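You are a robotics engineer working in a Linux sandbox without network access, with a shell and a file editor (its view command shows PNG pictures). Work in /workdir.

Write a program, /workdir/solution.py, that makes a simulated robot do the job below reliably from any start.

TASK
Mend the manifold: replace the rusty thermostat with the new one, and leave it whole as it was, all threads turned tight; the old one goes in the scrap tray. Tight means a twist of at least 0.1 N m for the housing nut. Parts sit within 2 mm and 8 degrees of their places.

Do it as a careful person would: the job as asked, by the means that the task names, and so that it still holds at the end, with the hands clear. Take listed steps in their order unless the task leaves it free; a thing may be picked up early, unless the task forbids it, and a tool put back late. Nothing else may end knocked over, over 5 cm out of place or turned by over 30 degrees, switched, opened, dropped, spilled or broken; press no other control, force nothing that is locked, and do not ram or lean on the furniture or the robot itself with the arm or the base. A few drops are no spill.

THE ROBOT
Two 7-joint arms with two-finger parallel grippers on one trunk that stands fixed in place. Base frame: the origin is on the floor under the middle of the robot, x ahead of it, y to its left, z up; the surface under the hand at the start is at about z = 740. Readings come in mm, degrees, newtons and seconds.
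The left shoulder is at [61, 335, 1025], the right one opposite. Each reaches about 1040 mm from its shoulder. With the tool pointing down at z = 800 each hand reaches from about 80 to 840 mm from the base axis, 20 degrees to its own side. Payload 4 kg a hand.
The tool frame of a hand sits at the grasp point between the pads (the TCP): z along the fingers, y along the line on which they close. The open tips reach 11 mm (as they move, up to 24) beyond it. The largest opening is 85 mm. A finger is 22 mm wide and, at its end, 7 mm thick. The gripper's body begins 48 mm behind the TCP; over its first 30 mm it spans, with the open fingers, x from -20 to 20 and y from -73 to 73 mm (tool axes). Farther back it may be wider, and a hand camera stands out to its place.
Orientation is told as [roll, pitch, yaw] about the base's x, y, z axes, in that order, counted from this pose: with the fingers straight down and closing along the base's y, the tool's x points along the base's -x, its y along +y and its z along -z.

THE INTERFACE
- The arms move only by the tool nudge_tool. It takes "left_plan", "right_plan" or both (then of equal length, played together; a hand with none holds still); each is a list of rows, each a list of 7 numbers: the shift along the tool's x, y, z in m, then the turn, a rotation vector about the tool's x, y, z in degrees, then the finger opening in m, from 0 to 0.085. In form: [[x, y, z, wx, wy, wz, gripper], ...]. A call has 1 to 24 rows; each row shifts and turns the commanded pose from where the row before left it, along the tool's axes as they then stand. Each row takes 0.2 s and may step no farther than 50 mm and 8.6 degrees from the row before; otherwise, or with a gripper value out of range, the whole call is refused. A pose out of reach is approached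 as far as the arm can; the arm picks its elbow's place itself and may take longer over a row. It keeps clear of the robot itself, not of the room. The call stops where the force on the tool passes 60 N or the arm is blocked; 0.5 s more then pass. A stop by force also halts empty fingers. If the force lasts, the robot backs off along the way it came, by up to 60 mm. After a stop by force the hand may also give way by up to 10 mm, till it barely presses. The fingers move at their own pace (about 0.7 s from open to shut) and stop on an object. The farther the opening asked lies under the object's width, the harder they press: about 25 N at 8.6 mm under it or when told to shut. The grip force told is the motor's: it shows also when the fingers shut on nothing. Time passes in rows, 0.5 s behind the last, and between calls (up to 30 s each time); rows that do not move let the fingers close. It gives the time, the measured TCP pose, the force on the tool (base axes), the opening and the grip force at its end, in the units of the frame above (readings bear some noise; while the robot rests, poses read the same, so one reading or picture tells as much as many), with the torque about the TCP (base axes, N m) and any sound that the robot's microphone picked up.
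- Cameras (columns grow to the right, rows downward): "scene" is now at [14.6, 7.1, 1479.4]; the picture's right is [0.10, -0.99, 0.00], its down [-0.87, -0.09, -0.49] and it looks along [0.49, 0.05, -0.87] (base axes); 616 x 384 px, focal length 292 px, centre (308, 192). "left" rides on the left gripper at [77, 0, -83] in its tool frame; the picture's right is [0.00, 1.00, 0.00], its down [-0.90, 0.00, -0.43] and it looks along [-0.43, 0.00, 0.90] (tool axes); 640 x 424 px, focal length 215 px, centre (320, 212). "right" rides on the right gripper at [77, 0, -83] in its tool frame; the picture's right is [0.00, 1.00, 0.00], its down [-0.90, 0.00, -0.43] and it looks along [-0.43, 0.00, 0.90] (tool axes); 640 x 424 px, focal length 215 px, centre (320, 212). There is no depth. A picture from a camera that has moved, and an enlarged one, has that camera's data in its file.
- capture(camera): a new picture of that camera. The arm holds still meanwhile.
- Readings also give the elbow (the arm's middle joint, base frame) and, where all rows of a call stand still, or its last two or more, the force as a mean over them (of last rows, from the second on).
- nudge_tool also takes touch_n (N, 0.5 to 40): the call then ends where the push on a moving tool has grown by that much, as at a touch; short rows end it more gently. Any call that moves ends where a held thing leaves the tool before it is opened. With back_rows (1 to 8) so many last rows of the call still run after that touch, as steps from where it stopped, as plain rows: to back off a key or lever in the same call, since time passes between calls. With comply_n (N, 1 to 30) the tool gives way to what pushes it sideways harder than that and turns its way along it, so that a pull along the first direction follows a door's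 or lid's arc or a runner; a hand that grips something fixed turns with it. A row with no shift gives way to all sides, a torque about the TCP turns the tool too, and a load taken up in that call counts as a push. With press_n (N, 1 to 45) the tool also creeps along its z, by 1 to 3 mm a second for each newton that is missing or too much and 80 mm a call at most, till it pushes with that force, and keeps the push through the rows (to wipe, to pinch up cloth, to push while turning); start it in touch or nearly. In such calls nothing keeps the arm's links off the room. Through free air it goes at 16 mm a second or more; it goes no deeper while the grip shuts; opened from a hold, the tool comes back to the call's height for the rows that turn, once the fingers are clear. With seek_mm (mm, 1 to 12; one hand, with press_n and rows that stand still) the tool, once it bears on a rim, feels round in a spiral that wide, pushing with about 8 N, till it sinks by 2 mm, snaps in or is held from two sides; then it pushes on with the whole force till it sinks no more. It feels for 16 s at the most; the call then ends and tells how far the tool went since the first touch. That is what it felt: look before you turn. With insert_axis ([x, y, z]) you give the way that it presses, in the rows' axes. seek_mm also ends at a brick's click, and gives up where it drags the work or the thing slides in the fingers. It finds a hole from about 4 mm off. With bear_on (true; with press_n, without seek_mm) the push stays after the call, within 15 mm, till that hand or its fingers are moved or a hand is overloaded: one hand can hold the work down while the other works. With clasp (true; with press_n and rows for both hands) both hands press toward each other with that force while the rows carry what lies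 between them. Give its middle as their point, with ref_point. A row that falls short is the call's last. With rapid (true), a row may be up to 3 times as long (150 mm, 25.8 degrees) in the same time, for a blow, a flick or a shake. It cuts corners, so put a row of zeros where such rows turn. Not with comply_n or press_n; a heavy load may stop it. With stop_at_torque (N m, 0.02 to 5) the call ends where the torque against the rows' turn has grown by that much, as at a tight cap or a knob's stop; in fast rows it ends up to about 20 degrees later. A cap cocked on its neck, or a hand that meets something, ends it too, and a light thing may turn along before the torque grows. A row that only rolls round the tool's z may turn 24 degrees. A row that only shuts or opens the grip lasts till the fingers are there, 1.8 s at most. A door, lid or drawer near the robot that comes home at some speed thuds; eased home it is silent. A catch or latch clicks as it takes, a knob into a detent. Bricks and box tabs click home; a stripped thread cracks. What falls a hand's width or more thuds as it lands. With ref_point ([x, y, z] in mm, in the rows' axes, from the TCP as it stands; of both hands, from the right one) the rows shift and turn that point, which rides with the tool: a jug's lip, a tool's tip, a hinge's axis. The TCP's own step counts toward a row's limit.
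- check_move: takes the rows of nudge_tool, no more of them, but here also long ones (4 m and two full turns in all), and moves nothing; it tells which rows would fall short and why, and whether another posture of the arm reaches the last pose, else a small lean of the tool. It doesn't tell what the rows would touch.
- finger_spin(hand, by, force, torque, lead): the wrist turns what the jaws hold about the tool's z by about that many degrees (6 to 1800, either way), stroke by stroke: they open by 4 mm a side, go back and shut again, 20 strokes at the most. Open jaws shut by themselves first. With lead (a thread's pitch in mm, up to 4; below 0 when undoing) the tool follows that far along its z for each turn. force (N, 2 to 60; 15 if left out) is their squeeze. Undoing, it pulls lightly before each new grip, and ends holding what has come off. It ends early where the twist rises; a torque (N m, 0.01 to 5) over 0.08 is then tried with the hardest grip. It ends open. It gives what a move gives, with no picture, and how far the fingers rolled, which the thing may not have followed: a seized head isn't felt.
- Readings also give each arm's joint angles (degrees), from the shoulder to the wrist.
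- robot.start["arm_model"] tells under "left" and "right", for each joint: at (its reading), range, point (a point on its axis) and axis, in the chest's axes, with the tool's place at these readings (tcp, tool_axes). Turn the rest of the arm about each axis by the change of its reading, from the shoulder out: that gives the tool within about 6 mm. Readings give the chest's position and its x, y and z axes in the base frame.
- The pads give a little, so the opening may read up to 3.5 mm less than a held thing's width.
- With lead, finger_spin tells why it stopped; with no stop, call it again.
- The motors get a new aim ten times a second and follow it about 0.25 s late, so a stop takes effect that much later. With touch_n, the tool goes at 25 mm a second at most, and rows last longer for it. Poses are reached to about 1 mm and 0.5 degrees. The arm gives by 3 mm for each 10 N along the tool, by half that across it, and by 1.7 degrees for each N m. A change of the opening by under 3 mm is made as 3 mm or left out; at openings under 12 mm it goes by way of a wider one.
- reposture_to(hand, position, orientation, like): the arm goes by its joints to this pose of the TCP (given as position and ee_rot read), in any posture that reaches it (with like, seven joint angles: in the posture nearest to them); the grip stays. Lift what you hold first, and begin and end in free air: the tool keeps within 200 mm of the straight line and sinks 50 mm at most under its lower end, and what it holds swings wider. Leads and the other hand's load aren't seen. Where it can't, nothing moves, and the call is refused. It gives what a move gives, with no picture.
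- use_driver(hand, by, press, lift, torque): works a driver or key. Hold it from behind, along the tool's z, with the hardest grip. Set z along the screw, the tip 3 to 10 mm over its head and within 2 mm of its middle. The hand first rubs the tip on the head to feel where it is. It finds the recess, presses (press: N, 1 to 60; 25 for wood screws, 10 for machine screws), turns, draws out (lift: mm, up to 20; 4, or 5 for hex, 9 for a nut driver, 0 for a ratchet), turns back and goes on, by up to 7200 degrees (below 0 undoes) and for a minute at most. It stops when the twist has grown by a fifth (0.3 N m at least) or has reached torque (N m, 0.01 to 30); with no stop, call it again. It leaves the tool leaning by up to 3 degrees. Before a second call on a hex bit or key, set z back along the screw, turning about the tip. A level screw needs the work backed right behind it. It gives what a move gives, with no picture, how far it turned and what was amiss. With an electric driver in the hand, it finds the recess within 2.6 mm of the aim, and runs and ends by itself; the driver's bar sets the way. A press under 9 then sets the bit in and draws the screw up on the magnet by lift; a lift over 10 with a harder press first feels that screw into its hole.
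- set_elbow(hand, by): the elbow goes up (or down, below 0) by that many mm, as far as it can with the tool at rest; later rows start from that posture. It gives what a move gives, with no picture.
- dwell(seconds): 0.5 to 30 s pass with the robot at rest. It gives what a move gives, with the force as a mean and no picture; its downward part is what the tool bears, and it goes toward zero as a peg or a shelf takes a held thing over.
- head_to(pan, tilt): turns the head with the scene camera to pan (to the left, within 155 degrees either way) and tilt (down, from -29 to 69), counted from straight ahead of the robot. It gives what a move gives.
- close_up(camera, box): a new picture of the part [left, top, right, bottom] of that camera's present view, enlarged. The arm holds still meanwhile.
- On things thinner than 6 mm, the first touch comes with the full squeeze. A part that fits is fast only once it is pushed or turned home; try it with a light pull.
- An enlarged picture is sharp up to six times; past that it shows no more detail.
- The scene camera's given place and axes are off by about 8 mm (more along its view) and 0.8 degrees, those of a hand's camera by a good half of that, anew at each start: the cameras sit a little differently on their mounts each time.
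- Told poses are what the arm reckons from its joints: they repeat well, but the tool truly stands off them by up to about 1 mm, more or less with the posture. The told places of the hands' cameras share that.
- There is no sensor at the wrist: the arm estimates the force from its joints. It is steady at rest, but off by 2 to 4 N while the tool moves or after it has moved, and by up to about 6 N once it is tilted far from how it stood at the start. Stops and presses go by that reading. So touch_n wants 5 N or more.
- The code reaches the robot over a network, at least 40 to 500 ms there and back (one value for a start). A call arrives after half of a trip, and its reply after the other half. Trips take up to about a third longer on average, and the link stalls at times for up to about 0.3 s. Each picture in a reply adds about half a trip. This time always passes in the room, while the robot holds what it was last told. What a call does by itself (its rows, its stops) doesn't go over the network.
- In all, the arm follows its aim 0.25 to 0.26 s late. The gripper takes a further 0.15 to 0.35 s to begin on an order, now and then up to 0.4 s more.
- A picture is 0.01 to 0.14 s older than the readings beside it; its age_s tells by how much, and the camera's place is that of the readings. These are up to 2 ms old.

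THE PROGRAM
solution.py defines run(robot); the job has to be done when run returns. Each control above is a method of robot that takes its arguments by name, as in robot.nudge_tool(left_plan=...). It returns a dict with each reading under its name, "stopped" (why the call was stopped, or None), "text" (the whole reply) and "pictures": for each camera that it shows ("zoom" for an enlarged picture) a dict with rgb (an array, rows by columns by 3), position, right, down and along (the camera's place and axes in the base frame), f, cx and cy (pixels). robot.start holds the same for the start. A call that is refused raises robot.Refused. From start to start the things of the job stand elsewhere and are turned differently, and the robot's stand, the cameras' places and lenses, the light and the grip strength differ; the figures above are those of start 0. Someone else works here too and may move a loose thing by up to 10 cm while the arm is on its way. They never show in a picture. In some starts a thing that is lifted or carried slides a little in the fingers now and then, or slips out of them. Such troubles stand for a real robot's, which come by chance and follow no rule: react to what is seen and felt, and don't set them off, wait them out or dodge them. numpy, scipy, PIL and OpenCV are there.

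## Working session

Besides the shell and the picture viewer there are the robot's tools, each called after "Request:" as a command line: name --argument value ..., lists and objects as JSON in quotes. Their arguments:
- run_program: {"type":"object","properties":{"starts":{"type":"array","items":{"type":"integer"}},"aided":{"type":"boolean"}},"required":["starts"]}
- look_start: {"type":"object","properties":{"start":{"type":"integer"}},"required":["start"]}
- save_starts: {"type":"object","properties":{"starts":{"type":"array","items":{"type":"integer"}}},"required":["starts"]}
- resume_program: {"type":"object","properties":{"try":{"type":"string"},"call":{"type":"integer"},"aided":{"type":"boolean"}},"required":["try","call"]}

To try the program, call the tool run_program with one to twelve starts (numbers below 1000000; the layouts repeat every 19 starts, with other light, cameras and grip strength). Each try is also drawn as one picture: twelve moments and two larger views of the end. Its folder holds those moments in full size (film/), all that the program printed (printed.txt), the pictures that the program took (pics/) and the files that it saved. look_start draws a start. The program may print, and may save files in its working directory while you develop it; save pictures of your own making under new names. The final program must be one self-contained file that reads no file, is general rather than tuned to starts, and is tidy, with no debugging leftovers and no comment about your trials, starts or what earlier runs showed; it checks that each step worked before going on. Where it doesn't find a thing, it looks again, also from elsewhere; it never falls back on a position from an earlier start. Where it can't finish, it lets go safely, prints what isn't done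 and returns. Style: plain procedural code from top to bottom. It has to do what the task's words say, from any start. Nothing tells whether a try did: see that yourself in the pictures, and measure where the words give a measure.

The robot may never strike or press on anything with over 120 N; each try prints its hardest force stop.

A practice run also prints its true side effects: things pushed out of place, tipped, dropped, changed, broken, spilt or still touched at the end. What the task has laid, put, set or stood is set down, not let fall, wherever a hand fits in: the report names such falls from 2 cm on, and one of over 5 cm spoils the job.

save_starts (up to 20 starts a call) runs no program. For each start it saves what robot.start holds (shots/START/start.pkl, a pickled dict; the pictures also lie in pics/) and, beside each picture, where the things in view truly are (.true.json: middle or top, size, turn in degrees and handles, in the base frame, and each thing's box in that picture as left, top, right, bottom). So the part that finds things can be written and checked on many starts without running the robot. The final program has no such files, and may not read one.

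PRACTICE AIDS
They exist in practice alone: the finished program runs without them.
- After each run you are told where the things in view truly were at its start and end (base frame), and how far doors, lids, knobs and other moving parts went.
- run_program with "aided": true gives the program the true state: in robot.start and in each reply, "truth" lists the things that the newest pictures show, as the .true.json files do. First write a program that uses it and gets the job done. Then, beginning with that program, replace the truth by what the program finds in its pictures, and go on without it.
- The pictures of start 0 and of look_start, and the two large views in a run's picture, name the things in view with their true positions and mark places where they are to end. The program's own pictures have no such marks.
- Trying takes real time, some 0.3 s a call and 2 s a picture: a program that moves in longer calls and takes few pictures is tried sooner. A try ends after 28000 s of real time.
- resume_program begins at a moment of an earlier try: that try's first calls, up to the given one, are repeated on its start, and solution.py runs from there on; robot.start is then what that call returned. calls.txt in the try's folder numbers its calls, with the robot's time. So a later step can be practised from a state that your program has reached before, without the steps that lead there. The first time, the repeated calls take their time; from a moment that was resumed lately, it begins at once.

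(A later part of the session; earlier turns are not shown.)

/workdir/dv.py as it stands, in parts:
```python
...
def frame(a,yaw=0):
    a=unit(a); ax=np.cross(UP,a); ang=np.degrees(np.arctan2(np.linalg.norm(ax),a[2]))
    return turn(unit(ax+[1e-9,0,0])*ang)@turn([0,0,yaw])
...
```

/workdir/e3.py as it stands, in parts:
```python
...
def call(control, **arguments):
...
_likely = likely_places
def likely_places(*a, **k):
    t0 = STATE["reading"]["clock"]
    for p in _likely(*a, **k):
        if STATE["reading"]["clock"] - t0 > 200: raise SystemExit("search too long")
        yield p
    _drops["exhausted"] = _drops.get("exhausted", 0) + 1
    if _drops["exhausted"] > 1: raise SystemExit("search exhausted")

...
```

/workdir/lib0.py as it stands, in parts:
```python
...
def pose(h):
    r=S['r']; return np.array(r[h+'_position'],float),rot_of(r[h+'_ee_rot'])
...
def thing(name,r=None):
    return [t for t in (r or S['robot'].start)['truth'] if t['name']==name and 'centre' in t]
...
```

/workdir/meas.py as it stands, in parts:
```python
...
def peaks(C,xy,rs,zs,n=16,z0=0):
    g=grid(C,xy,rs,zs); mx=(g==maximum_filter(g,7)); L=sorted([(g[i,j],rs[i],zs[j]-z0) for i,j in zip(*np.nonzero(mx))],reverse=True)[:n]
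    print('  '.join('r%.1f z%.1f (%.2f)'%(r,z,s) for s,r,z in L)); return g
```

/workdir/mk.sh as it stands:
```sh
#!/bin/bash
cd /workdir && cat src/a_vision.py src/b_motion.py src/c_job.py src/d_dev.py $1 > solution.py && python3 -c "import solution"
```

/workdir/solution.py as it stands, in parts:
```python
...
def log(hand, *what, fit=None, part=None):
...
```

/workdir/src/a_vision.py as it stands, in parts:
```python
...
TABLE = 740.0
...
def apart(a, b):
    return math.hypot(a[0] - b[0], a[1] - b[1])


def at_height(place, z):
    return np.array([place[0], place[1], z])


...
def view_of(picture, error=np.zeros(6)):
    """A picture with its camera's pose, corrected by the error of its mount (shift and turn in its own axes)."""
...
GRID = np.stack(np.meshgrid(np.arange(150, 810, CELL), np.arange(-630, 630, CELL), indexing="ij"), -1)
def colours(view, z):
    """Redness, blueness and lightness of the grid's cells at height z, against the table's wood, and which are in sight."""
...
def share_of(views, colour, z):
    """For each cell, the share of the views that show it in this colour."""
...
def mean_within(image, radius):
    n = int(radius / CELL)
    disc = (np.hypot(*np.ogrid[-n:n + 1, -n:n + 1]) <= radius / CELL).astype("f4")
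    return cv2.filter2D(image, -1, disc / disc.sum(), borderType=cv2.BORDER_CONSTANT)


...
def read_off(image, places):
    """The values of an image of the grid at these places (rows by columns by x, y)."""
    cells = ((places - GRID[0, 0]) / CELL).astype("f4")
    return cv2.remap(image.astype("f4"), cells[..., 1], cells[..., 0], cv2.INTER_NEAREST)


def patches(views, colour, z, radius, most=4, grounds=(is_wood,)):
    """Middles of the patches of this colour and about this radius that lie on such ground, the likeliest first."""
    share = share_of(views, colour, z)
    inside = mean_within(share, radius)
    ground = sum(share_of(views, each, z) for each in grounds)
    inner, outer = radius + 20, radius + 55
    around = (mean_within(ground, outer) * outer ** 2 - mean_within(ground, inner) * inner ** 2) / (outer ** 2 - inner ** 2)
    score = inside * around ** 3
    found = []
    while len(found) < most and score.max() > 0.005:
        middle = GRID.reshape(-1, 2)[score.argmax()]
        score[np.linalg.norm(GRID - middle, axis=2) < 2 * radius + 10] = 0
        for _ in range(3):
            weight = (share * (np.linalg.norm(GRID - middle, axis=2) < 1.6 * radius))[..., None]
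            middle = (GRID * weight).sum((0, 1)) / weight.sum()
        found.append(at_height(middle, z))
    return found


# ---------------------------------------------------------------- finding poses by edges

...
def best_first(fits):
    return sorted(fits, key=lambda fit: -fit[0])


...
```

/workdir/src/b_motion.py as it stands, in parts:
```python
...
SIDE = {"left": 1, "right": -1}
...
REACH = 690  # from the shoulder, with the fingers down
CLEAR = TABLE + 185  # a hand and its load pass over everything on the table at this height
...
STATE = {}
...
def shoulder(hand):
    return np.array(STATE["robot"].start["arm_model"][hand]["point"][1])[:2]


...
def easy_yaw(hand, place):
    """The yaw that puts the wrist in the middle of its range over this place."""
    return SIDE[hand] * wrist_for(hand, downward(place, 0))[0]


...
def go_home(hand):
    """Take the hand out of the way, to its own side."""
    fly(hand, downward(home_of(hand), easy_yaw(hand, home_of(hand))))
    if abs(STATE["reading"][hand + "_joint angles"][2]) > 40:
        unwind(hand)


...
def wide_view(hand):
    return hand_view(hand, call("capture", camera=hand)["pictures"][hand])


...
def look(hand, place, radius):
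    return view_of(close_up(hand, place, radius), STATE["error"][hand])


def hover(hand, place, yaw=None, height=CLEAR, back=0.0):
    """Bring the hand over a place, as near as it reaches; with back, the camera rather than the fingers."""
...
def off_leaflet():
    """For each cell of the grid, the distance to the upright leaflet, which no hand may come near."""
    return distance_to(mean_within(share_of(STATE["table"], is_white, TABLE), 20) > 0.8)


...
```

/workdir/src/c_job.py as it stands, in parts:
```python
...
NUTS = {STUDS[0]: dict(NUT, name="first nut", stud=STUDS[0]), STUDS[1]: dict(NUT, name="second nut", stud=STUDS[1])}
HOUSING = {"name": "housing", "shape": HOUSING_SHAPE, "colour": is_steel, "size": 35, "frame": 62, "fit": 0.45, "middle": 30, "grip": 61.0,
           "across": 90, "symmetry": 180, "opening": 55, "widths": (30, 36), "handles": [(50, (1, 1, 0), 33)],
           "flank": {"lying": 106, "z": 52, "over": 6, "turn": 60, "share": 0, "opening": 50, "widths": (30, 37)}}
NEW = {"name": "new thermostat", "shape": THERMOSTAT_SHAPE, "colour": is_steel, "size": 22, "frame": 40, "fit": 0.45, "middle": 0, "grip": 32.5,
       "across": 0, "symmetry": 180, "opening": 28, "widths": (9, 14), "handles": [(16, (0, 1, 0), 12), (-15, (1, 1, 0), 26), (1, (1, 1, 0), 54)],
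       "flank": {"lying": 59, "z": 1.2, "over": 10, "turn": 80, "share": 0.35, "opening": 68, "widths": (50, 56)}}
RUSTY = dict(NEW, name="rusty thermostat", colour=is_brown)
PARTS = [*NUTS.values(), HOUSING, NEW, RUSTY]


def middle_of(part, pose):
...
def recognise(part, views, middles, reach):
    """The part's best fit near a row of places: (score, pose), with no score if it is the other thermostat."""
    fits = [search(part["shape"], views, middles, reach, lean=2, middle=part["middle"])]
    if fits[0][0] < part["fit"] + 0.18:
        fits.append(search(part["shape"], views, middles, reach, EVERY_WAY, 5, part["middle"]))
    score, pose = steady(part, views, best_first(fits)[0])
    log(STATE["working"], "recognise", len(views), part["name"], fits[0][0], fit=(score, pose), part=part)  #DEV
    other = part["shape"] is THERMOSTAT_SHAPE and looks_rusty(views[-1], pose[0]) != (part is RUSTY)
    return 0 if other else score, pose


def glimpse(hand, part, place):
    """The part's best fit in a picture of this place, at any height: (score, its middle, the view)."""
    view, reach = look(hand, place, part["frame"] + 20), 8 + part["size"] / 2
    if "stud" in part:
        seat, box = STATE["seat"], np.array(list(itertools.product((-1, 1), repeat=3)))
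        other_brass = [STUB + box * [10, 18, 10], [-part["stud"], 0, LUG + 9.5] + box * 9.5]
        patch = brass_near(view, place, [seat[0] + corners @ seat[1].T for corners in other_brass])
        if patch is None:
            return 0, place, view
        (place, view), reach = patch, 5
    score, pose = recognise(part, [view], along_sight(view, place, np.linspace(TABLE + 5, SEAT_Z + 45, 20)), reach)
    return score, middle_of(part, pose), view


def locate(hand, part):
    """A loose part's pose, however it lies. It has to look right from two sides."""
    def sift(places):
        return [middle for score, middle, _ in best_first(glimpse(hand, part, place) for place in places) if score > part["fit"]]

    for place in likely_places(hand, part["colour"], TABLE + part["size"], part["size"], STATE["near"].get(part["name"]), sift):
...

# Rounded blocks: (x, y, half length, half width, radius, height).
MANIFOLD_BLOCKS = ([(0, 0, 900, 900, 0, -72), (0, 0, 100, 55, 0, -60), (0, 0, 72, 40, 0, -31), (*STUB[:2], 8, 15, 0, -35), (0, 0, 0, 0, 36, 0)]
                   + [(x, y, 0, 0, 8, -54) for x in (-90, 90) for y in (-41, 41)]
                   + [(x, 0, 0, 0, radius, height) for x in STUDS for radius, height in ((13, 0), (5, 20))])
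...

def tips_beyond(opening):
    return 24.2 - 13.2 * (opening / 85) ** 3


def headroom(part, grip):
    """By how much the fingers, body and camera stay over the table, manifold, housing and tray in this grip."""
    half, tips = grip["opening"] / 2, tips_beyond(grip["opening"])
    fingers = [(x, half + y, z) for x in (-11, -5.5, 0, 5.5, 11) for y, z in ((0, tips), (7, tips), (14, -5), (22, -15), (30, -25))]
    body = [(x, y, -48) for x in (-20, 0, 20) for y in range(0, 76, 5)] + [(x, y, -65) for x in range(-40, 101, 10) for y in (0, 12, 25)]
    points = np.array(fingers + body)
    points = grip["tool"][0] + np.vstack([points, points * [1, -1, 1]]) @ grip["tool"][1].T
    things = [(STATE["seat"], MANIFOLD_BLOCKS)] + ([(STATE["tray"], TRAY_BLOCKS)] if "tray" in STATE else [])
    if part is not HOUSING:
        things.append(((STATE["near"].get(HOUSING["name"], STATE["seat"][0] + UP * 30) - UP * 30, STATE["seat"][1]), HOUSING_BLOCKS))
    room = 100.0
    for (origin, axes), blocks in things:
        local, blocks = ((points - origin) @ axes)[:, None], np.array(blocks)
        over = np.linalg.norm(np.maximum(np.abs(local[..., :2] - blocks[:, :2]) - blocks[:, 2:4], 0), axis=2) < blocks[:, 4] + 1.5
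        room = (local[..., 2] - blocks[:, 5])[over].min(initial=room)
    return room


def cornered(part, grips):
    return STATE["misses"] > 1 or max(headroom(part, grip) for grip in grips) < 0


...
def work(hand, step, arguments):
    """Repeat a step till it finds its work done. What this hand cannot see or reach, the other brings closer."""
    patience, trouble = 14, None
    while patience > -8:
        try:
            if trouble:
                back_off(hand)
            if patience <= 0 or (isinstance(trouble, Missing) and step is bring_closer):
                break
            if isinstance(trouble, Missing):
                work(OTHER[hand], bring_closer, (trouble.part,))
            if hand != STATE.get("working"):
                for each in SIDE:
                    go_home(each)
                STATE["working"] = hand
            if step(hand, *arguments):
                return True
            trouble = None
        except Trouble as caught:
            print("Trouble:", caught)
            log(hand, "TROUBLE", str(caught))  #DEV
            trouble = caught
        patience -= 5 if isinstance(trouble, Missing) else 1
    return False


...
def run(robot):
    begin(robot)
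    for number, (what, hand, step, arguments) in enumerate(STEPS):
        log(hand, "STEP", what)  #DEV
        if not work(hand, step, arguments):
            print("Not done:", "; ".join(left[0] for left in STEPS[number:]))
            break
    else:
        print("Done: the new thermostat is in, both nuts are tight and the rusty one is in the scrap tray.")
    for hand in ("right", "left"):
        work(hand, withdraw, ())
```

```bash
cd /workdir && cp -r src src_v4 && python3 - <<'EOF'
import re
p='src/a_vision.py'; s=open(p).read()
old=s[s.index("def patches("):s.index("# ---------------------------------------------------------------- finding poses by edges")]
new='''def peaks(score, share, z, radius, most):
    """Middles of the shares round the highest scores, the highest first."""
    found = []
    while len(found) < most and score.max() > 0.005:
        middle = GRID.reshape(-1, 2)[score.argmax()]
        score = score * (np.linalg.norm(GRID - middle, axis=2) >= 2 * radius + 10)
        for _ in range(3):
            weight = (share * (np.linalg.norm(GRID - middle, axis=2) < 1.6 * radius))[..., None]
            middle = (GRID * weight).sum((0, 1)) / weight.sum()
        found.append(at_height(middle, z))
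    return found


def patches(views, colour, z, radius, most=4, grounds=(is_wood,)):
    """Middles of the patches of this colour and about this radius that lie on such ground, the likeliest first."""
    share = share_of(views, colour, z)
    ground = sum(share_of(views, each, z) for each in grounds)
    inner, outer = radius + 20, radius + 55
    around = (mean_within(ground, outer) * outer ** 2 - mean_within(ground, inner) * inner ** 2) / (outer ** 2 - inner ** 2)
    return peaks(mean_within(share, radius) * around ** 3, share, z, radius, most)


def changes(before, after, z, radius):
    """Middles of the patches of about this radius in which two views from one camera differ, the likeliest first."""
    (old, seen), (new, _) = colours(before, z), colours(after, z)
    share = (seen & (np.linalg.norm(cv2.blur((new - old).transpose(1, 2, 0), (2, 2)) * [2, 2, 1], axis=2) > 0.3)).astype("f4")
    return peaks(mean_within(share, radius) - mean_within(share, 3 * radius) - 0.1, share, z, radius, 4)


'''
s=s.replace(old,new); open(p,'w').write(s)

p='src/b_motion.py'; s=open(p).read()
old=s[s.index("def likely_places("):]
new='''def overview():
    """Send both hands home and add a view from the head to those of this step."""
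    for hand in SIDE:
        go_home(hand)
    call("dwell", seconds=0.5)
    STATE["overviews"].append(view_of(call("capture", camera="scene")["pictures"]["scene"]))


def likely_places(hand, colour, z, radius, near, sift=None):
    """Places to look for a thing: where it should be, then patches of its colour seen from there and from elsewhere.

    With sift, which picks places by the shape that lies there, they may also be on the manifold or in the tray,
    and whatever has changed on the table during this step is looked at first.
    """
    def approachable(places):
        return [place for place in places if apart(place, shoulder(hand)) < REACH + 70 and read_off(room, place[None, None, :2]) > 20]

    if near is not None:
        yield near
    room = off_leaflet()
    if sift:
        overview()
        log(hand, "changes", changes(STATE["overviews"][0], STATE["overviews"][-1], z, radius))  #DEV
        for place in approachable(changes(STATE["overviews"][0], STATE["overviews"][-1], z, radius)):
            hover(hand, place, height=CLEAR + 40)
            yield from sift([place], 22)
    grounds = (is_wood, is_dark_green, is_red) if sift else (is_wood,)
    for lookout in ([] if near is None else [near]) + [(x, y * SIDE[hand]) for y in (150, 380, -80) for x in (360, 500)]:
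        yaw = easy_yaw(hand, lookout)
        for by in (0, -75, 75):
            hover(hand, lookout, yaw + by, TABLE + 320)
            places = approachable(patches([wide_view(hand)], colour, z, radius, 4, grounds))
            log(hand, "lookout", lookout, by, places)  #DEV
            yield from approachable(sift(places)) if sift else places
'''
s=s.replace(old,new); open(p,'w').write(s)

p='src/c_job.py'; s=open(p).read()
# blocks move up to the finding section
blocks=s[s.index("# Rounded blocks:"):s.index("def tips_beyond")]
s=s.replace(blocks,"")
s=s.replace('''PARTS = [*NUTS.values(), HOUSING, NEW, RUSTY]

''','''PARTS = [*NUTS.values(), HOUSING, NEW, RUSTY]

'''+blocks+'''def room_over(points, frame, blocks):
    """By how much these points stay over the blocks of a thing."""
    local, blocks = ((points - frame[0]) @ frame[1])[:, None], np.array(blocks)
    over = np.linalg.norm(np.maximum(np.abs(local[..., :2] - blocks[:, :2]) - blocks[:, 2:4], 0), axis=2) < blocks[:, 4] + 1.5
    return (local[..., 2] - blocks[:, 5])[over].min(initial=100.0)

''')
old=s[s.index("    room = 100.0\n"):s.index("def cornered")]
s=s.replace(old,'''    return min(room_over(points, *thing) for thing in things)


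''')
s=s.replace('''    """The part's best fit near a row of places: (score, pose), with no score if it is the other thermostat."""''',
'''    """The part's best fit near a row of places: (score, pose), with no score if it cannot lie so or is the other thermostat."""''')
s=s.replace('''    return 0 if other else score, pose
''','''    sunk = -room_over(pose[0] + part["shape"]["round"][:, :3] @ pose[1].T, STATE["seat"], MANIFOLD_BLOCKS[:3])
    log(STATE["working"], "sunk", sunk) if sunk > 6 else 0  #DEV
    return 0 if other or sunk > (12 if len(views) > 1 else 24) else score, pose
''')
s=s.replace('''def glimpse(hand, part, place):
    """The part's best fit in a picture of this place, at any height: (score, its middle, the view)."""
    view, reach = look(hand, place, part["frame"] + 20), 8 + part["size"] / 2
''','''def glimpse(hand, part, place, doubt=0):
    """The part's best fit in a picture of this place, at any height: (score, its middle, the view)."""
    view, reach = look(hand, place, part["frame"] + 20 + doubt), 8 + part["size"] / 2 + doubt
''')
s=s.replace('''    def sift(places):
        return [middle for score, middle, _ in best_first(glimpse(hand, part, place) for place in places) if score > part["fit"]]
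''','''    def sift(places, doubt=0):
        return [middle for score, middle, _ in best_first(glimpse(hand, part, place, doubt) for place in places) if score > part["fit"]]
''')
s=s.replace('''            if hand != STATE.get("working"):
                for each in SIDE:
                    go_home(each)
                STATE["working"] = hand
''','''            if hand != STATE["working"]:
                overview()
                STATE["working"] = hand
''')
s=s.replace('''        log(hand, "STEP", what)  #DEV
''','''        log(hand, "STEP", what)  #DEV
        STATE.update(working=None, overviews=[])
''')
s=s.replace('"lying": 106','"lying": 108')
open(p,'w').write(s)

s=open('e3.py').read()
s=s.replace("- t0 > 200","- t0 > 300")
open('e3.py','w').write(s)
EOF
./mk.sh e3.py && grep -n "sunk" solution.py | head; grep -h "recognise 1" runs/023_*/log.txt | awk -F'off' '{print $2}' | cut -c1-30 | sort | uniq | shuf -n 25
```

```text
741:    sunk = -room_over(pose[0] + part["shape"]["round"][:, :3] @ pose[1].T, STATE["seat"], MANIFOLD_BLOCKS[:3])
742:    log(STATE["working"], "sunk", sunk) if sunk > 6 else 0  #DEV
743:    return 0 if other or sunk > (12 if len(views) > 1 else 24) else score, pose
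943:    fits = [refine(part["shape"], [view], raised(expected, -sunk), 1.2, 2.5, 3 * sight) for sunk in (0, 0, 2, 4, 6, 9)]
 [-0.31  0.6   0.66] tilt 0 dy
 [ 169.78 -343.58  -32.31] til
 [-0.1   0.35 -0.32] tilt 0 dy
 [ 0.45 -0.4  -0.44] tilt 0 dy
 [-0.83 -0.17 -0.  ] tilt 0 dy
 [-35.75 176.05  69.83] tilt 5
 [ 158.67 -213.14   98.51] til
 [-0.82  0.14 -0.68] tilt 0 dy
 [-0.58 -0.65  0.51] tilt 0 dy
 [-0.59 -0.06  0.43] tilt 0 dy
 [-0.56  0.28  1.71] tilt 0 dy
 [ 0.36 -0.59 -0.94] tilt 0 dy
 [-0.47  1.05  0.21] tilt 0 dy
 [ 0.2  -0.44  0.07] tilt 0 dy
 [ 0.01  1.62 -0.31] tilt 0 dy
 [-0.4  -0.14  0.26] tilt 0 dy
 [ 0.26  0.76 -0.53] tilt 0 dy
 [-0.76  0.78  1.49] tilt 0 dy
 [-1.12 -0.02  0.37] tilt 58 d
 [-1.17 -0.1  -0.38] tilt 0 dy
 [ 22.85 -51.63 101.55] tilt 5
 [-1.47  0.37  0.34] tilt 0 dy
 [ 0.85 -0.8  -0.2 ] tilt 0 dy
 [-0.76  0.45 -0.11] tilt 0 dy
 [-1.05 -0.5   0.3 ] tilt 0 dy
```

```bash
cd /workdir && sed -i 's/sunk > (12 if len(views) > 1 else 24)/sunk > 12/' src/c_job.py && ./mk.sh e3.py && ls runs | tail -12
```

```text
023_start7
023_start9
024_start10
024_start13
024_start14
024_start17
024_start18
024_start2
024_start3
024_start4
024_start5
024_start6
```

Request:
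run_program --starts '[2,3,4,5,6,13,14,17,18,10]' --aided true

```text
start 2: the program ran to its end; ended at 1702 s after 924 calls; force stops 0; side effects: none; picture: runs/025_start2/film.png
truly, at the start (base frame, mm): water manifold middle [368.0, -120.0, 785.0], turned -121.0 degrees; thermostat middle [425.0, 252.0, 773.0], turned 95.0 degrees; thermostat housing middle [374.0, -124.0, 845.0], turned -121.0 degrees; housing nut middle [398.0, -83.0, 827.0], turned -121.0 degrees; housing nut middle [350.0, -164.0, 827.0], turned -121.0 degrees; rusty thermostat middle [374.0, -124.0, 805.0], turned -121.0 degrees; scrap tray top [435.0, -359.0, 744.0], turned -125.0 degrees; scrap tray middle [435.0, -359.0, 754.0], turned -125.0 degrees; thermostat leaflet middle [659.0, -81.0, 873.0], turned -86.0 degrees; spare part board middle [393.0, 213.0, 760.0], turned -71.0 degrees
truly, at the end (base frame, mm): water manifold middle [368.0, -120.0, 785.0], turned -120.0 degrees; thermostat housing middle [375.0, -123.0, 845.0], turned -121.0 degrees; housing nut middle [398.0, -83.0, 827.0], turned -83.0 degrees; housing nut middle [350.0, -164.0, 827.0], turned -140.0 degrees; rusty thermostat middle [435.0, -360.0, 768.0], turned -121.0 degrees; scrap tray top [435.0, -359.0, 744.0], turned -125.0 degrees; red plug middle [437.0, 517.0, 748.0], turned 0.0 degrees; scrap tray middle [435.0, -359.0, 754.0], turned -125.0 degrees; red plug middle [472.0, 552.0, 748.0], turned 0.0 degrees; red plug middle [507.0, 522.0, 748.0], turned 0.0 degrees; red plug middle [542.0, 557.0, 748.0], turned 0.0 degrees; spare part board middle [393.0, 213.0, 760.0], turned -71.0 degrees; black plug middle [577.0, 567.0, 748.0], turned 0.0 degrees
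Done: the new thermostat is in, both nuts are tight and the rusty one is in the scrap tray.

start 3: the program ran to its end; ended at 1643 s after 870 calls; force stops 0; side effects: thermostat worn was dropped, not set down; picture: runs/025_start3/film.png
truly, at the start (base frame, mm): water manifold middle [368.0, -96.0, 785.0], turned -92.0 degrees; thermostat middle [391.0, 247.0, 774.0], turned -122.0 degrees; thermostat housing middle [375.0, -96.0, 845.0], turned -92.0 degrees; housing nut middle [377.0, -49.0, 827.0], turned -92.0 degrees; housing nut middle [374.0, -143.0, 827.0], turned -92.0 degrees; scrap tray top [410.0, -349.0, 744.0], turned -99.0 degrees; thermostat leaflet middle [631.0, -64.0, 873.0], turned -80.0 degrees; scrap tray middle [410.0, -349.0, 754.0], turned -99.0 degrees; spare part board middle [365.0, 280.0, 760.0], turned -84.0 degrees
truly, at the end (base frame, mm): water manifold middle [368.0, -96.0, 785.0], turned -92.0 degrees; thermostat housing middle [375.0, -96.0, 845.0], turned -92.0 degrees; housing nut middle [377.0, -49.0, 827.0], turned -50.0 degrees; housing nut middle [373.0, -143.0, 827.0], turned -52.0 degrees; rusty thermostat middle [411.0, -348.0, 765.0], turned -80.0 degrees; scrap tray top [409.0, -350.0, 744.0], turned -99.0 degrees; scrap tray middle [409.0, -350.0, 754.0], turned -99.0 degrees; red plug middle [437.0, 567.0, 748.0], turned 0.0 degrees; spare part board middle [365.0, 280.0, 760.0], turned -84.0 degrees; red plug middle [507.0, 572.0, 748.0], turned 0.0 degrees; red plug middle [472.0, 602.0, 748.0], turned 0.0 degrees; red plug middle [542.0, 607.0, 748.0], turned 0.0 degrees; black plug middle [577.0, 617.0, 748.0], turned 0.0 degrees; orange t-shirt middle [388.0, -720.0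, 751.0], its own corners (two of the hem, then the upper outer ends) [[546.0, -674.0, 748.0], [546.0, -766.0, 750.0], [443.0, -820.0, 750.0], [443.0, -619.0, 750.0]], the middle of its top edge [571.0, -719.0, 742.0], 29% lying open
Done: the new thermostat is in, both nuts are tight and the rusty one is in the scrap tray.

start 4: the program ran to its end; ended at 1894 s after 881 calls; force stops 0; side effects: none; picture: runs/025_start4/film.png
truly, at the start (base frame, mm): water manifold middle [456.0, 61.0, 785.0], turned -51.0 degrees; thermostat middle [503.0, 351.0, 773.0], turned -14.0 degrees; thermostat housing middle [462.0, 66.0, 845.0], turned -51.0 degrees; housing nut middle [433.0, 102.0, 827.0], turned -51.0 degrees; housing nut middle [492.0, 29.0, 827.0], turned -51.0 degrees; scrap tray top [436.0, -299.0, 744.0], turned -82.0 degrees; spare part board middle [480.0, 286.0, 760.0], turned -65.0 degrees
truly, at the end (base frame, mm): water manifold middle [456.0, 61.0, 785.0], turned -51.0 degrees; thermostat housing middle [462.0, 66.0, 845.0], turned -51.0 degrees; housing nut middle [433.0, 102.0, 827.0], turned -5.0 degrees; housing nut middle [492.0, 29.0, 827.0], turned -7.0 degrees; rusty thermostat middle [436.0, -299.0, 768.0], turned -82.0 degrees; scrap tray top [436.0, -299.0, 744.0], turned -82.0 degrees; scrap tray middle [436.0, -299.0, 754.0], turned -82.0 degrees; red plug middle [487.0, 567.0, 748.0], turned 0.0 degrees; spare part board middle [480.0, 286.0, 760.0], turned -65.0 degrees; red plug middle [522.0, 602.0, 748.0], turned 0.0 degrees; red plug middle [557.0, 572.0, 748.0], turned 0.0 degrees; red plug middle [592.0, 607.0, 748.0], turned 0.0 degrees; orange t-shirt middle [438.0, -720.0, 751.0],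 its own corners (two of the hem, then the upper outer ends) [[595.0, -674.0, 748.0], [595.0, -766.0, 750.0], [493.0, -820.0, 750.0], [493.0, -619.0, 750.0]], the middle of its top edge [621.0, -720.0, 742.0], 29% lying open; black plug middle [627.0, 617.0, 748.0], turned 0.0 degrees
Done: the new thermostat is in, both nuts are tight and the rusty one is in the scrap tray.

start 5: the program ran to its end; ended at 2009 s after 902 calls; force stops 0; side effects: none; picture: runs/025_start5/film.png
truly, at the start (base frame, mm): water manifold middle [383.0, -84.0, 785.0], turned -159.0 degrees; thermostat middle [415.0, 217.0, 773.0], turned 112.0 degrees; thermostat housing middle [385.0, -91.0, 845.0], turned -159.0 degrees; housing nut middle [429.0, -74.0, 827.0], turned -159.0 degrees; housing nut middle [341.0, -108.0, 827.0], turned -159.0 degrees; rusty thermostat middle [385.0, -91.0, 805.0], turned -159.0 degrees; scrap tray top [366.0, -399.0, 744.0], turned -110.0 degrees; thermostat leaflet middle [643.0, -44.0, 873.0], turned -85.0 degrees; scrap tray middle [366.0, -399.0, 754.0], turned -110.0 degrees; spare part board middle [447.0, 179.0, 760.0], turned -79.0 degrees
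truly, at the end (base frame, mm): water manifold middle [382.0, -84.0, 785.0], turned -159.0 degrees; thermostat middle [385.0, -91.0, 805.0], turned 21.0 degrees; thermostat housing middle [385.0, -91.0, 845.0], turned -160.0 degrees; housing nut middle [429.0, -74.0, 827.0], turned 55.0 degrees; housing nut middle [341.0, -108.0, 827.0], turned 113.0 degrees; rusty thermostat middle [367.0, -400.0, 768.0], turned -159.0 degrees; scrap tray top [366.0, -399.0, 744.0], turned -110.0 degrees; scrap tray middle [366.0, -399.0, 754.0], turned -110.0 degrees; red plug middle [437.0, 517.0, 748.0], turned 0.0 degrees; red plug middle [472.0, 552.0, 748.0], turned 0.0 degrees; red plug middle [507.0, 522.0, 748.0], turned 0.0 degrees; red plug middle [542.0, 557.0, 748.0], turned 0.0 degrees; black plug middle [577.0, 567.0, 748.0], turned 0.0 degrees; spare part board middle [447.0, 178.0, 760.0], turned -79.0 degrees
Done: the new thermostat is in, both nuts are tight and the rusty one is in the scrap tray.

start 6: the program ran to its end; ended at 1413 s after 768 calls; force stops 0; side effects: none; picture: runs/025_start6/film.png
truly, at the start (base frame, mm): water manifold middle [374.0, -18.0, 785.0], turned -72.0 degrees; thermostat middle [353.0, 287.0, 774.0], turned 134.0 degrees; thermostat housing middle [381.0, -16.0, 845.0], turned -72.0 degrees; housing nut middle [367.0, 29.0, 827.0], turned -72.0 degrees; housing nut middle [396.0, -60.0, 827.0], turned -72.0 degrees; rusty thermostat middle [381.0, -16.0, 805.0], turned -72.0 degrees; scrap tray top [420.0, -289.0, 744.0], turned -101.0 degrees; thermostat leaflet middle [640.0, 56.0, 873.0], turned -109.0 degrees; spare part board middle [392.0, 268.0, 760.0], turned -112.0 degrees; scrap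 tray middle [420.0, -289.0, 754.0], turned -101.0 degrees
truly, at the end (base frame, mm): water manifold middle [374.0, -18.0, 785.0], turned -72.0 degrees; thermostat middle [381.0, -15.0, 805.0], turned 108.0 degrees; thermostat housing middle [382.0, -16.0, 845.0], turned -72.0 degrees; housing nut middle [367.0, 29.0, 827.0], turned -83.0 degrees; housing nut middle [396.0, -60.0, 827.0], turned 35.0 degrees; rusty thermostat middle [420.0, -291.0, 768.0], turned -72.0 degrees; scrap tray top [420.0, -289.0, 744.0], turned -101.0 degrees; scrap tray middle [420.0, -289.0, 754.0], turned -101.0 degrees; spare part board middle [392.0, 268.0, 760.0], turned -112.0 degrees; red plug middle [437.0, 617.0, 748.0], turned 0.0 degrees; red plug middle [507.0, 622.0, 748.0], turned 0.0 degrees; orange t-shirt middle [388.0, -670.0, 751.0], its own corners (two of the hem, then the upper outer ends) [[546.0, -624.0, 748.0], [546.0, -716.0, 750.0], [443.0, -770.0, 750.0], [443.0, -569.0, 750.0]], the middle of its top edge [571.0, -669.0, 742.0], 29% lying open; red plug middle [472.0, 652.0, 748.0], turned 0.0 degrees; red plug middle [542.0, 657.0, 748.0], turned 0.0 degrees; black plug middle [577.0, 667.0, 748.0], turned 0.0 degrees
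Done: the new thermostat is in, both nuts are tight and the rusty one is in the scrap tray.

start 13: the program ran to its end; ended at 594 s after 310 calls; force stops 0; side effects: none; picture: runs/025_start13/film.png
truly, at the start (base frame, mm): water manifold middle [424.0, -47.0, 785.0], turned -105.0 degrees; thermostat middle [394.0, 280.0, 773.0], turned -82.0 degrees; thermostat housing middle [431.0, -49.0, 845.0], turned -105.0 degrees; housing nut middle [443.0, -4.0, 827.0], turned -105.0 degrees; housing nut middle [419.0, -94.0, 827.0], turned -105.0 degrees; scrap tray top [423.0, -257.0, 744.0], turned -91.0 degrees; scrap tray middle [423.0, -257.0, 754.0], turned -91.0 degrees; thermostat leaflet middle [657.0, -14.0, 873.0], turned -83.0 degrees; spare part board middle [379.0, 330.0, 760.0], turned -95.0 degrees
truly, at the end (base frame, mm): water manifold middle [424.0, -47.0, 785.0], turned -105.0 degrees; thermostat middle [394.0, 280.0, 773.0], turned -82.0 degrees; thermostat housing middle [431.0, -49.0, 845.0], turned -105.0 degrees; housing nut middle [441.0, -2.0, 832.0], turned -108.0 degrees; housing nut middle [320.0, -135.0, 745.0], turned -44.0 degrees; rusty thermostat middle [431.0, -49.0, 805.0], turned -105.0 degrees; scrap tray top [423.0, -257.0, 744.0], turned -91.0 degrees; spare part board middle [379.0, 330.0, 760.0], turned -95.0 degrees; red plug middle [437.0, 617.0, 748.0], turned 0.0 degrees; scrap tray middle [423.0, -257.0, 754.0], turned -91.0 degrees; red plug middle [507.0, 622.0, 748.0], turned 0.0 degrees; orange t-shirt middle [388.0, -670.0, 751.0], its own corners (two of the hem, then the upper outer ends) [[546.0, -624.0, 748.0], [546.0, -716.0, 750.0], [443.0, -770.0, 750.0], [443.0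, -569.0, 750.0]], the middle of its top edge [571.0, -669.0, 742.0], 29% lying open; red plug middle [472.0, 652.0, 748.0], turned 0.0 degrees; red plug middle [542.0, 657.0, 748.0], turned 0.0 degrees; black plug middle [577.0, 667.0, 748.0], turned 0.0 degrees
Not done: take off the second nut; take off the housing; put the rusty thermostat in the scrap tray; fit the new thermostat; put the housing back; put the first nut back; put the second nut back; tighten the first nut; tighten the second nut; see that the rusty thermostat is still in the tray

start 14: the program ran to its end; ended at 1498 s after 761 calls; force stops 0; side effects: thermostat worn was dropped, not set down; picture: runs/025_start14/film.png
truly, at the start (base frame, mm): water manifold middle [470.0, -52.0, 785.0], turned -113.0 degrees; thermostat middle [415.0, 264.0, 773.0], turned 174.0 degrees; thermostat housing middle [477.0, -55.0, 845.0], turned -113.0 degrees; housing nut middle [496.0, -12.0, 827.0], turned -113.0 degrees; housing nut middle [458.0, -98.0, 827.0], turned -113.0 degrees; scrap tray top [418.0, -301.0, 744.0], turned -74.0 degrees; scrap tray middle [418.0, -301.0, 754.0], turned -74.0 degrees; spare part board middle [473.0, 273.0, 760.0], turned -118.0 degrees; thermostat leaflet middle [702.0, -23.0, 873.0], turned -87.0 degrees
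truly, at the end (base frame, mm): water manifold middle [470.0, -52.0, 785.0], turned -114.0 degrees; thermostat middle [477.0, -55.0, 805.0], turned 66.0 degrees; thermostat housing middle [478.0, -55.0, 845.0], turned -113.0 degrees; housing nut middle [496.0, -12.0, 827.0], turned -142.0 degrees; housing nut middle [458.0, -98.0, 827.0], turned -81.0 degrees; rusty thermostat middle [416.0, -310.0, 767.0], turned 39.0 degrees; scrap tray top [418.0, -309.0, 744.0], turned -75.0 degrees; scrap tray middle [418.0, -309.0, 754.0], turned -75.0 degrees; red plug middle [487.0, 567.0, 748.0], turned 0.0 degrees; spare part board middle [473.0, 273.0, 760.0], turned -118.0 degrees; red plug middle [522.0, 602.0, 748.0], turned 0.0 degrees; red plug middle [557.0, 572.0, 748.0], turned 0.0 degrees; red plug middle [592.0, 607.0, 748.0], turned 0.0 degrees; orange t-shirt middle [438.0, -720.0, 751.0], its own corners (two of the hem, then the upper outer ends) [[596.0, -674.0, 748.0], [596.0, -766.0, 750.0], [493.0, -820.0, 750.0], [493.0, -619.0, 750.0]], the middle of its top edge [621.0, -719.0, 742.0], 29% lying open; black plug middle [627.0, 617.0, 748.0], turned 0.0 degrees
Done: the new thermostat is in, both nuts are tight and the rusty one is in the scrap tray.

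start 17: the program ran to its end; ended at 2685 s after 1325 calls; force stops 0; side effects: thermostat new was dropped, not set down; thermostat worn was dropped, not set down; picture: runs/025_start17/film.png
truly, at the start (base frame, mm): water manifold middle [355.0, 19.0, 785.0], turned -15.0 degrees; thermostat middle [415.0, 221.0, 774.0], turned -48.0 degrees; thermostat housing middle [356.0, 26.0, 845.0], turned -15.0 degrees; housing nut middle [311.0, 39.0, 827.0], turned -15.0 degrees; housing nut middle [402.0, 14.0, 827.0], turned -15.0 degrees; rusty thermostat middle [356.0, 26.0, 805.0], turned -15.0 degrees; scrap tray top [428.0, -329.0, 744.0], turned -63.0 degrees; spare part board middle [439.0, 254.0, 760.0], turned -86.0 degrees; thermostat leaflet middle [655.0, 6.0, 873.0], turned -85.0 degrees
truly, at the end (base frame, mm): water manifold middle [355.0, 19.0, 785.0], turned -15.0 degrees; thermostat middle [356.0, 26.0, 805.0], turned -15.0 degrees; thermostat housing middle [356.0, 27.0, 845.0], turned -16.0 degrees; housing nut middle [439.0, 225.0, 754.0], turned -74.0 degrees; housing nut middle [402.0, 14.0, 827.0], turned 20.0 degrees; rusty thermostat middle [424.0, -328.0, 765.0], turned -121.0 degrees; scrap tray top [428.0, -330.0, 744.0], turned -63.0 degrees; scrap tray middle [428.0, -330.0, 754.0], turned -63.0 degrees; red plug middle [437.0, 567.0, 748.0], turned 0.0 degrees; red plug middle [507.0, 572.0, 748.0], turned 0.0 degrees; red plug middle [472.0, 602.0, 748.0], turned 0.0 degrees; spare part board middle [439.0, 254.0, 760.0], turned -86.0 degrees; red plug middle [542.0, 607.0, 748.0], turned 0.0 degrees; black plug middle [577.0, 617.0, 748.0], turned 0.0 degrees; orange t-shirt middle [388.0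, -720.0, 751.0], its own corners (two of the hem, then the upper outer ends) [[546.0, -674.0, 748.0], [546.0, -766.0, 750.0], [443.0, -820.0, 750.0], [443.0, -619.0, 750.0]], the middle of its top edge [571.0, -719.0, 742.0], 29% lying open
Not done: put the second nut back; tighten the first nut; tighten the second nut; see that the rusty thermostat is still in the tray

start 18: the program ran to its end; ended at 1815 s after 869 calls; force stops 0; side effects: none; picture: runs/025_start18/film.png
truly, at the start (base frame, mm): water manifold middle [467.0, -24.0, 785.0], turned -86.0 degrees; thermostat middle [484.0, 414.0, 765.0], turned -77.0 degrees; thermostat housing middle [475.0, -23.0, 845.0], turned -86.0 degrees; housing nut middle [472.0, 24.0, 827.0], turned -86.0 degrees; housing nut middle [478.0, -70.0, 827.0], turned -86.0 degrees; scrap tray top [456.0, -219.0, 744.0], turned -90.0 degrees; scrap tray middle [456.0, -219.0, 754.0], turned -90.0 degrees; spare part board middle [426.0, 386.0, 760.0], turned -72.0 degrees; thermostat leaflet middle [725.0, 38.0, 873.0], turned -105.0 degrees
truly, at the end (base frame, mm): water manifold middle [468.0, -24.0, 785.0], turned -86.0 degrees; thermostat housing middle [475.0, -23.0, 845.0], turned -86.0 degrees; housing nut middle [472.0, 24.0, 827.0], turned -43.0 degrees; housing nut middle [478.0, -70.0, 827.0], turned -44.0 degrees; rusty thermostat middle [456.0, -222.0, 765.0], turned -94.0 degrees; scrap tray top [456.0, -219.0, 744.0], turned -90.0 degrees; spare part board middle [426.0, 386.0, 760.0], turned -72.0 degrees; orange t-shirt middle [438.0, -620.0, 751.0], its own corners (two of the hem, then the upper outer ends) [[596.0, -574.0, 748.0], [596.0, -666.0, 750.0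], [493.0, -720.0, 750.0], [493.0, -519.0, 750.0]], the middle of its top edge [621.0, -619.0, 742.0], 29% lying open; scrap tray middle [456.0, -219.0, 754.0], turned -90.0 degrees; red plug middle [487.0, 667.0, 748.0], turned 0.0 degrees; red plug middle [557.0, 672.0, 748.0], turned 0.0 degrees; red plug middle [522.0, 702.0, 748.0], turned 0.0 degrees
Done: the new thermostat is in, both nuts are tight and the rusty one is in the scrap tray.

start 10: the program crashed; ended at 1178 s after 509 calls; force stops 0; side effects: thermostat new on the floor; thermostat worn was dropped, not set down; picture: runs/025_start10/film.png
truly, at the start (base frame, mm): water manifold middle [443.0, -26.0, 785.0], turned -27.0 degrees; thermostat middle [408.0, 225.0, 773.0], turned 36.0 degrees; thermostat housing middle [447.0, -19.0, 845.0], turned -27.0 degrees; housing nut middle [405.0, 2.0, 827.0], turned -27.0 degrees; housing nut middle [489.0, -40.0, 827.0], turned -27.0 degrees; rusty thermostat middle [447.0, -19.0, 805.0], turned -27.0 degrees; scrap tray top [423.0, -366.0, 744.0], turned -75.0 degrees; thermostat leaflet middle [708.0, -118.0, 873.0], turned -80.0 degrees; spare part board middle [457.0, 239.0, 760.0], turned -110.0 degrees; scrap tray middle [423.0, -366.0, 754.0], turned -75.0 degrees
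truly, at the end (base frame, mm): water manifold middle [443.0, -26.0, 785.0], turned -27.0 degrees; thermostat middle [326.0, -40.0, 21.0], turned 163.0 degrees; thermostat housing middle [335.0, -114.0, 773.0], turned -31.0 degrees; housing nut middle [367.0, 113.0, 745.0], turned -26.0 degrees; housing nut middle [507.0, -167.0, 745.0], turned -28.0 degrees; rusty thermostat middle [423.0, -368.0, 768.0], turned -67.0 degrees; scrap tray top [423.0, -366.0, 744.0], turned -75.0 degrees; scrap tray middle [423.0, -366.0, 754.0], turned -75.0 degrees; thermostat leaflet middle [708.0, -118.0, 873.0], turned -80.0 degrees
search too long
```

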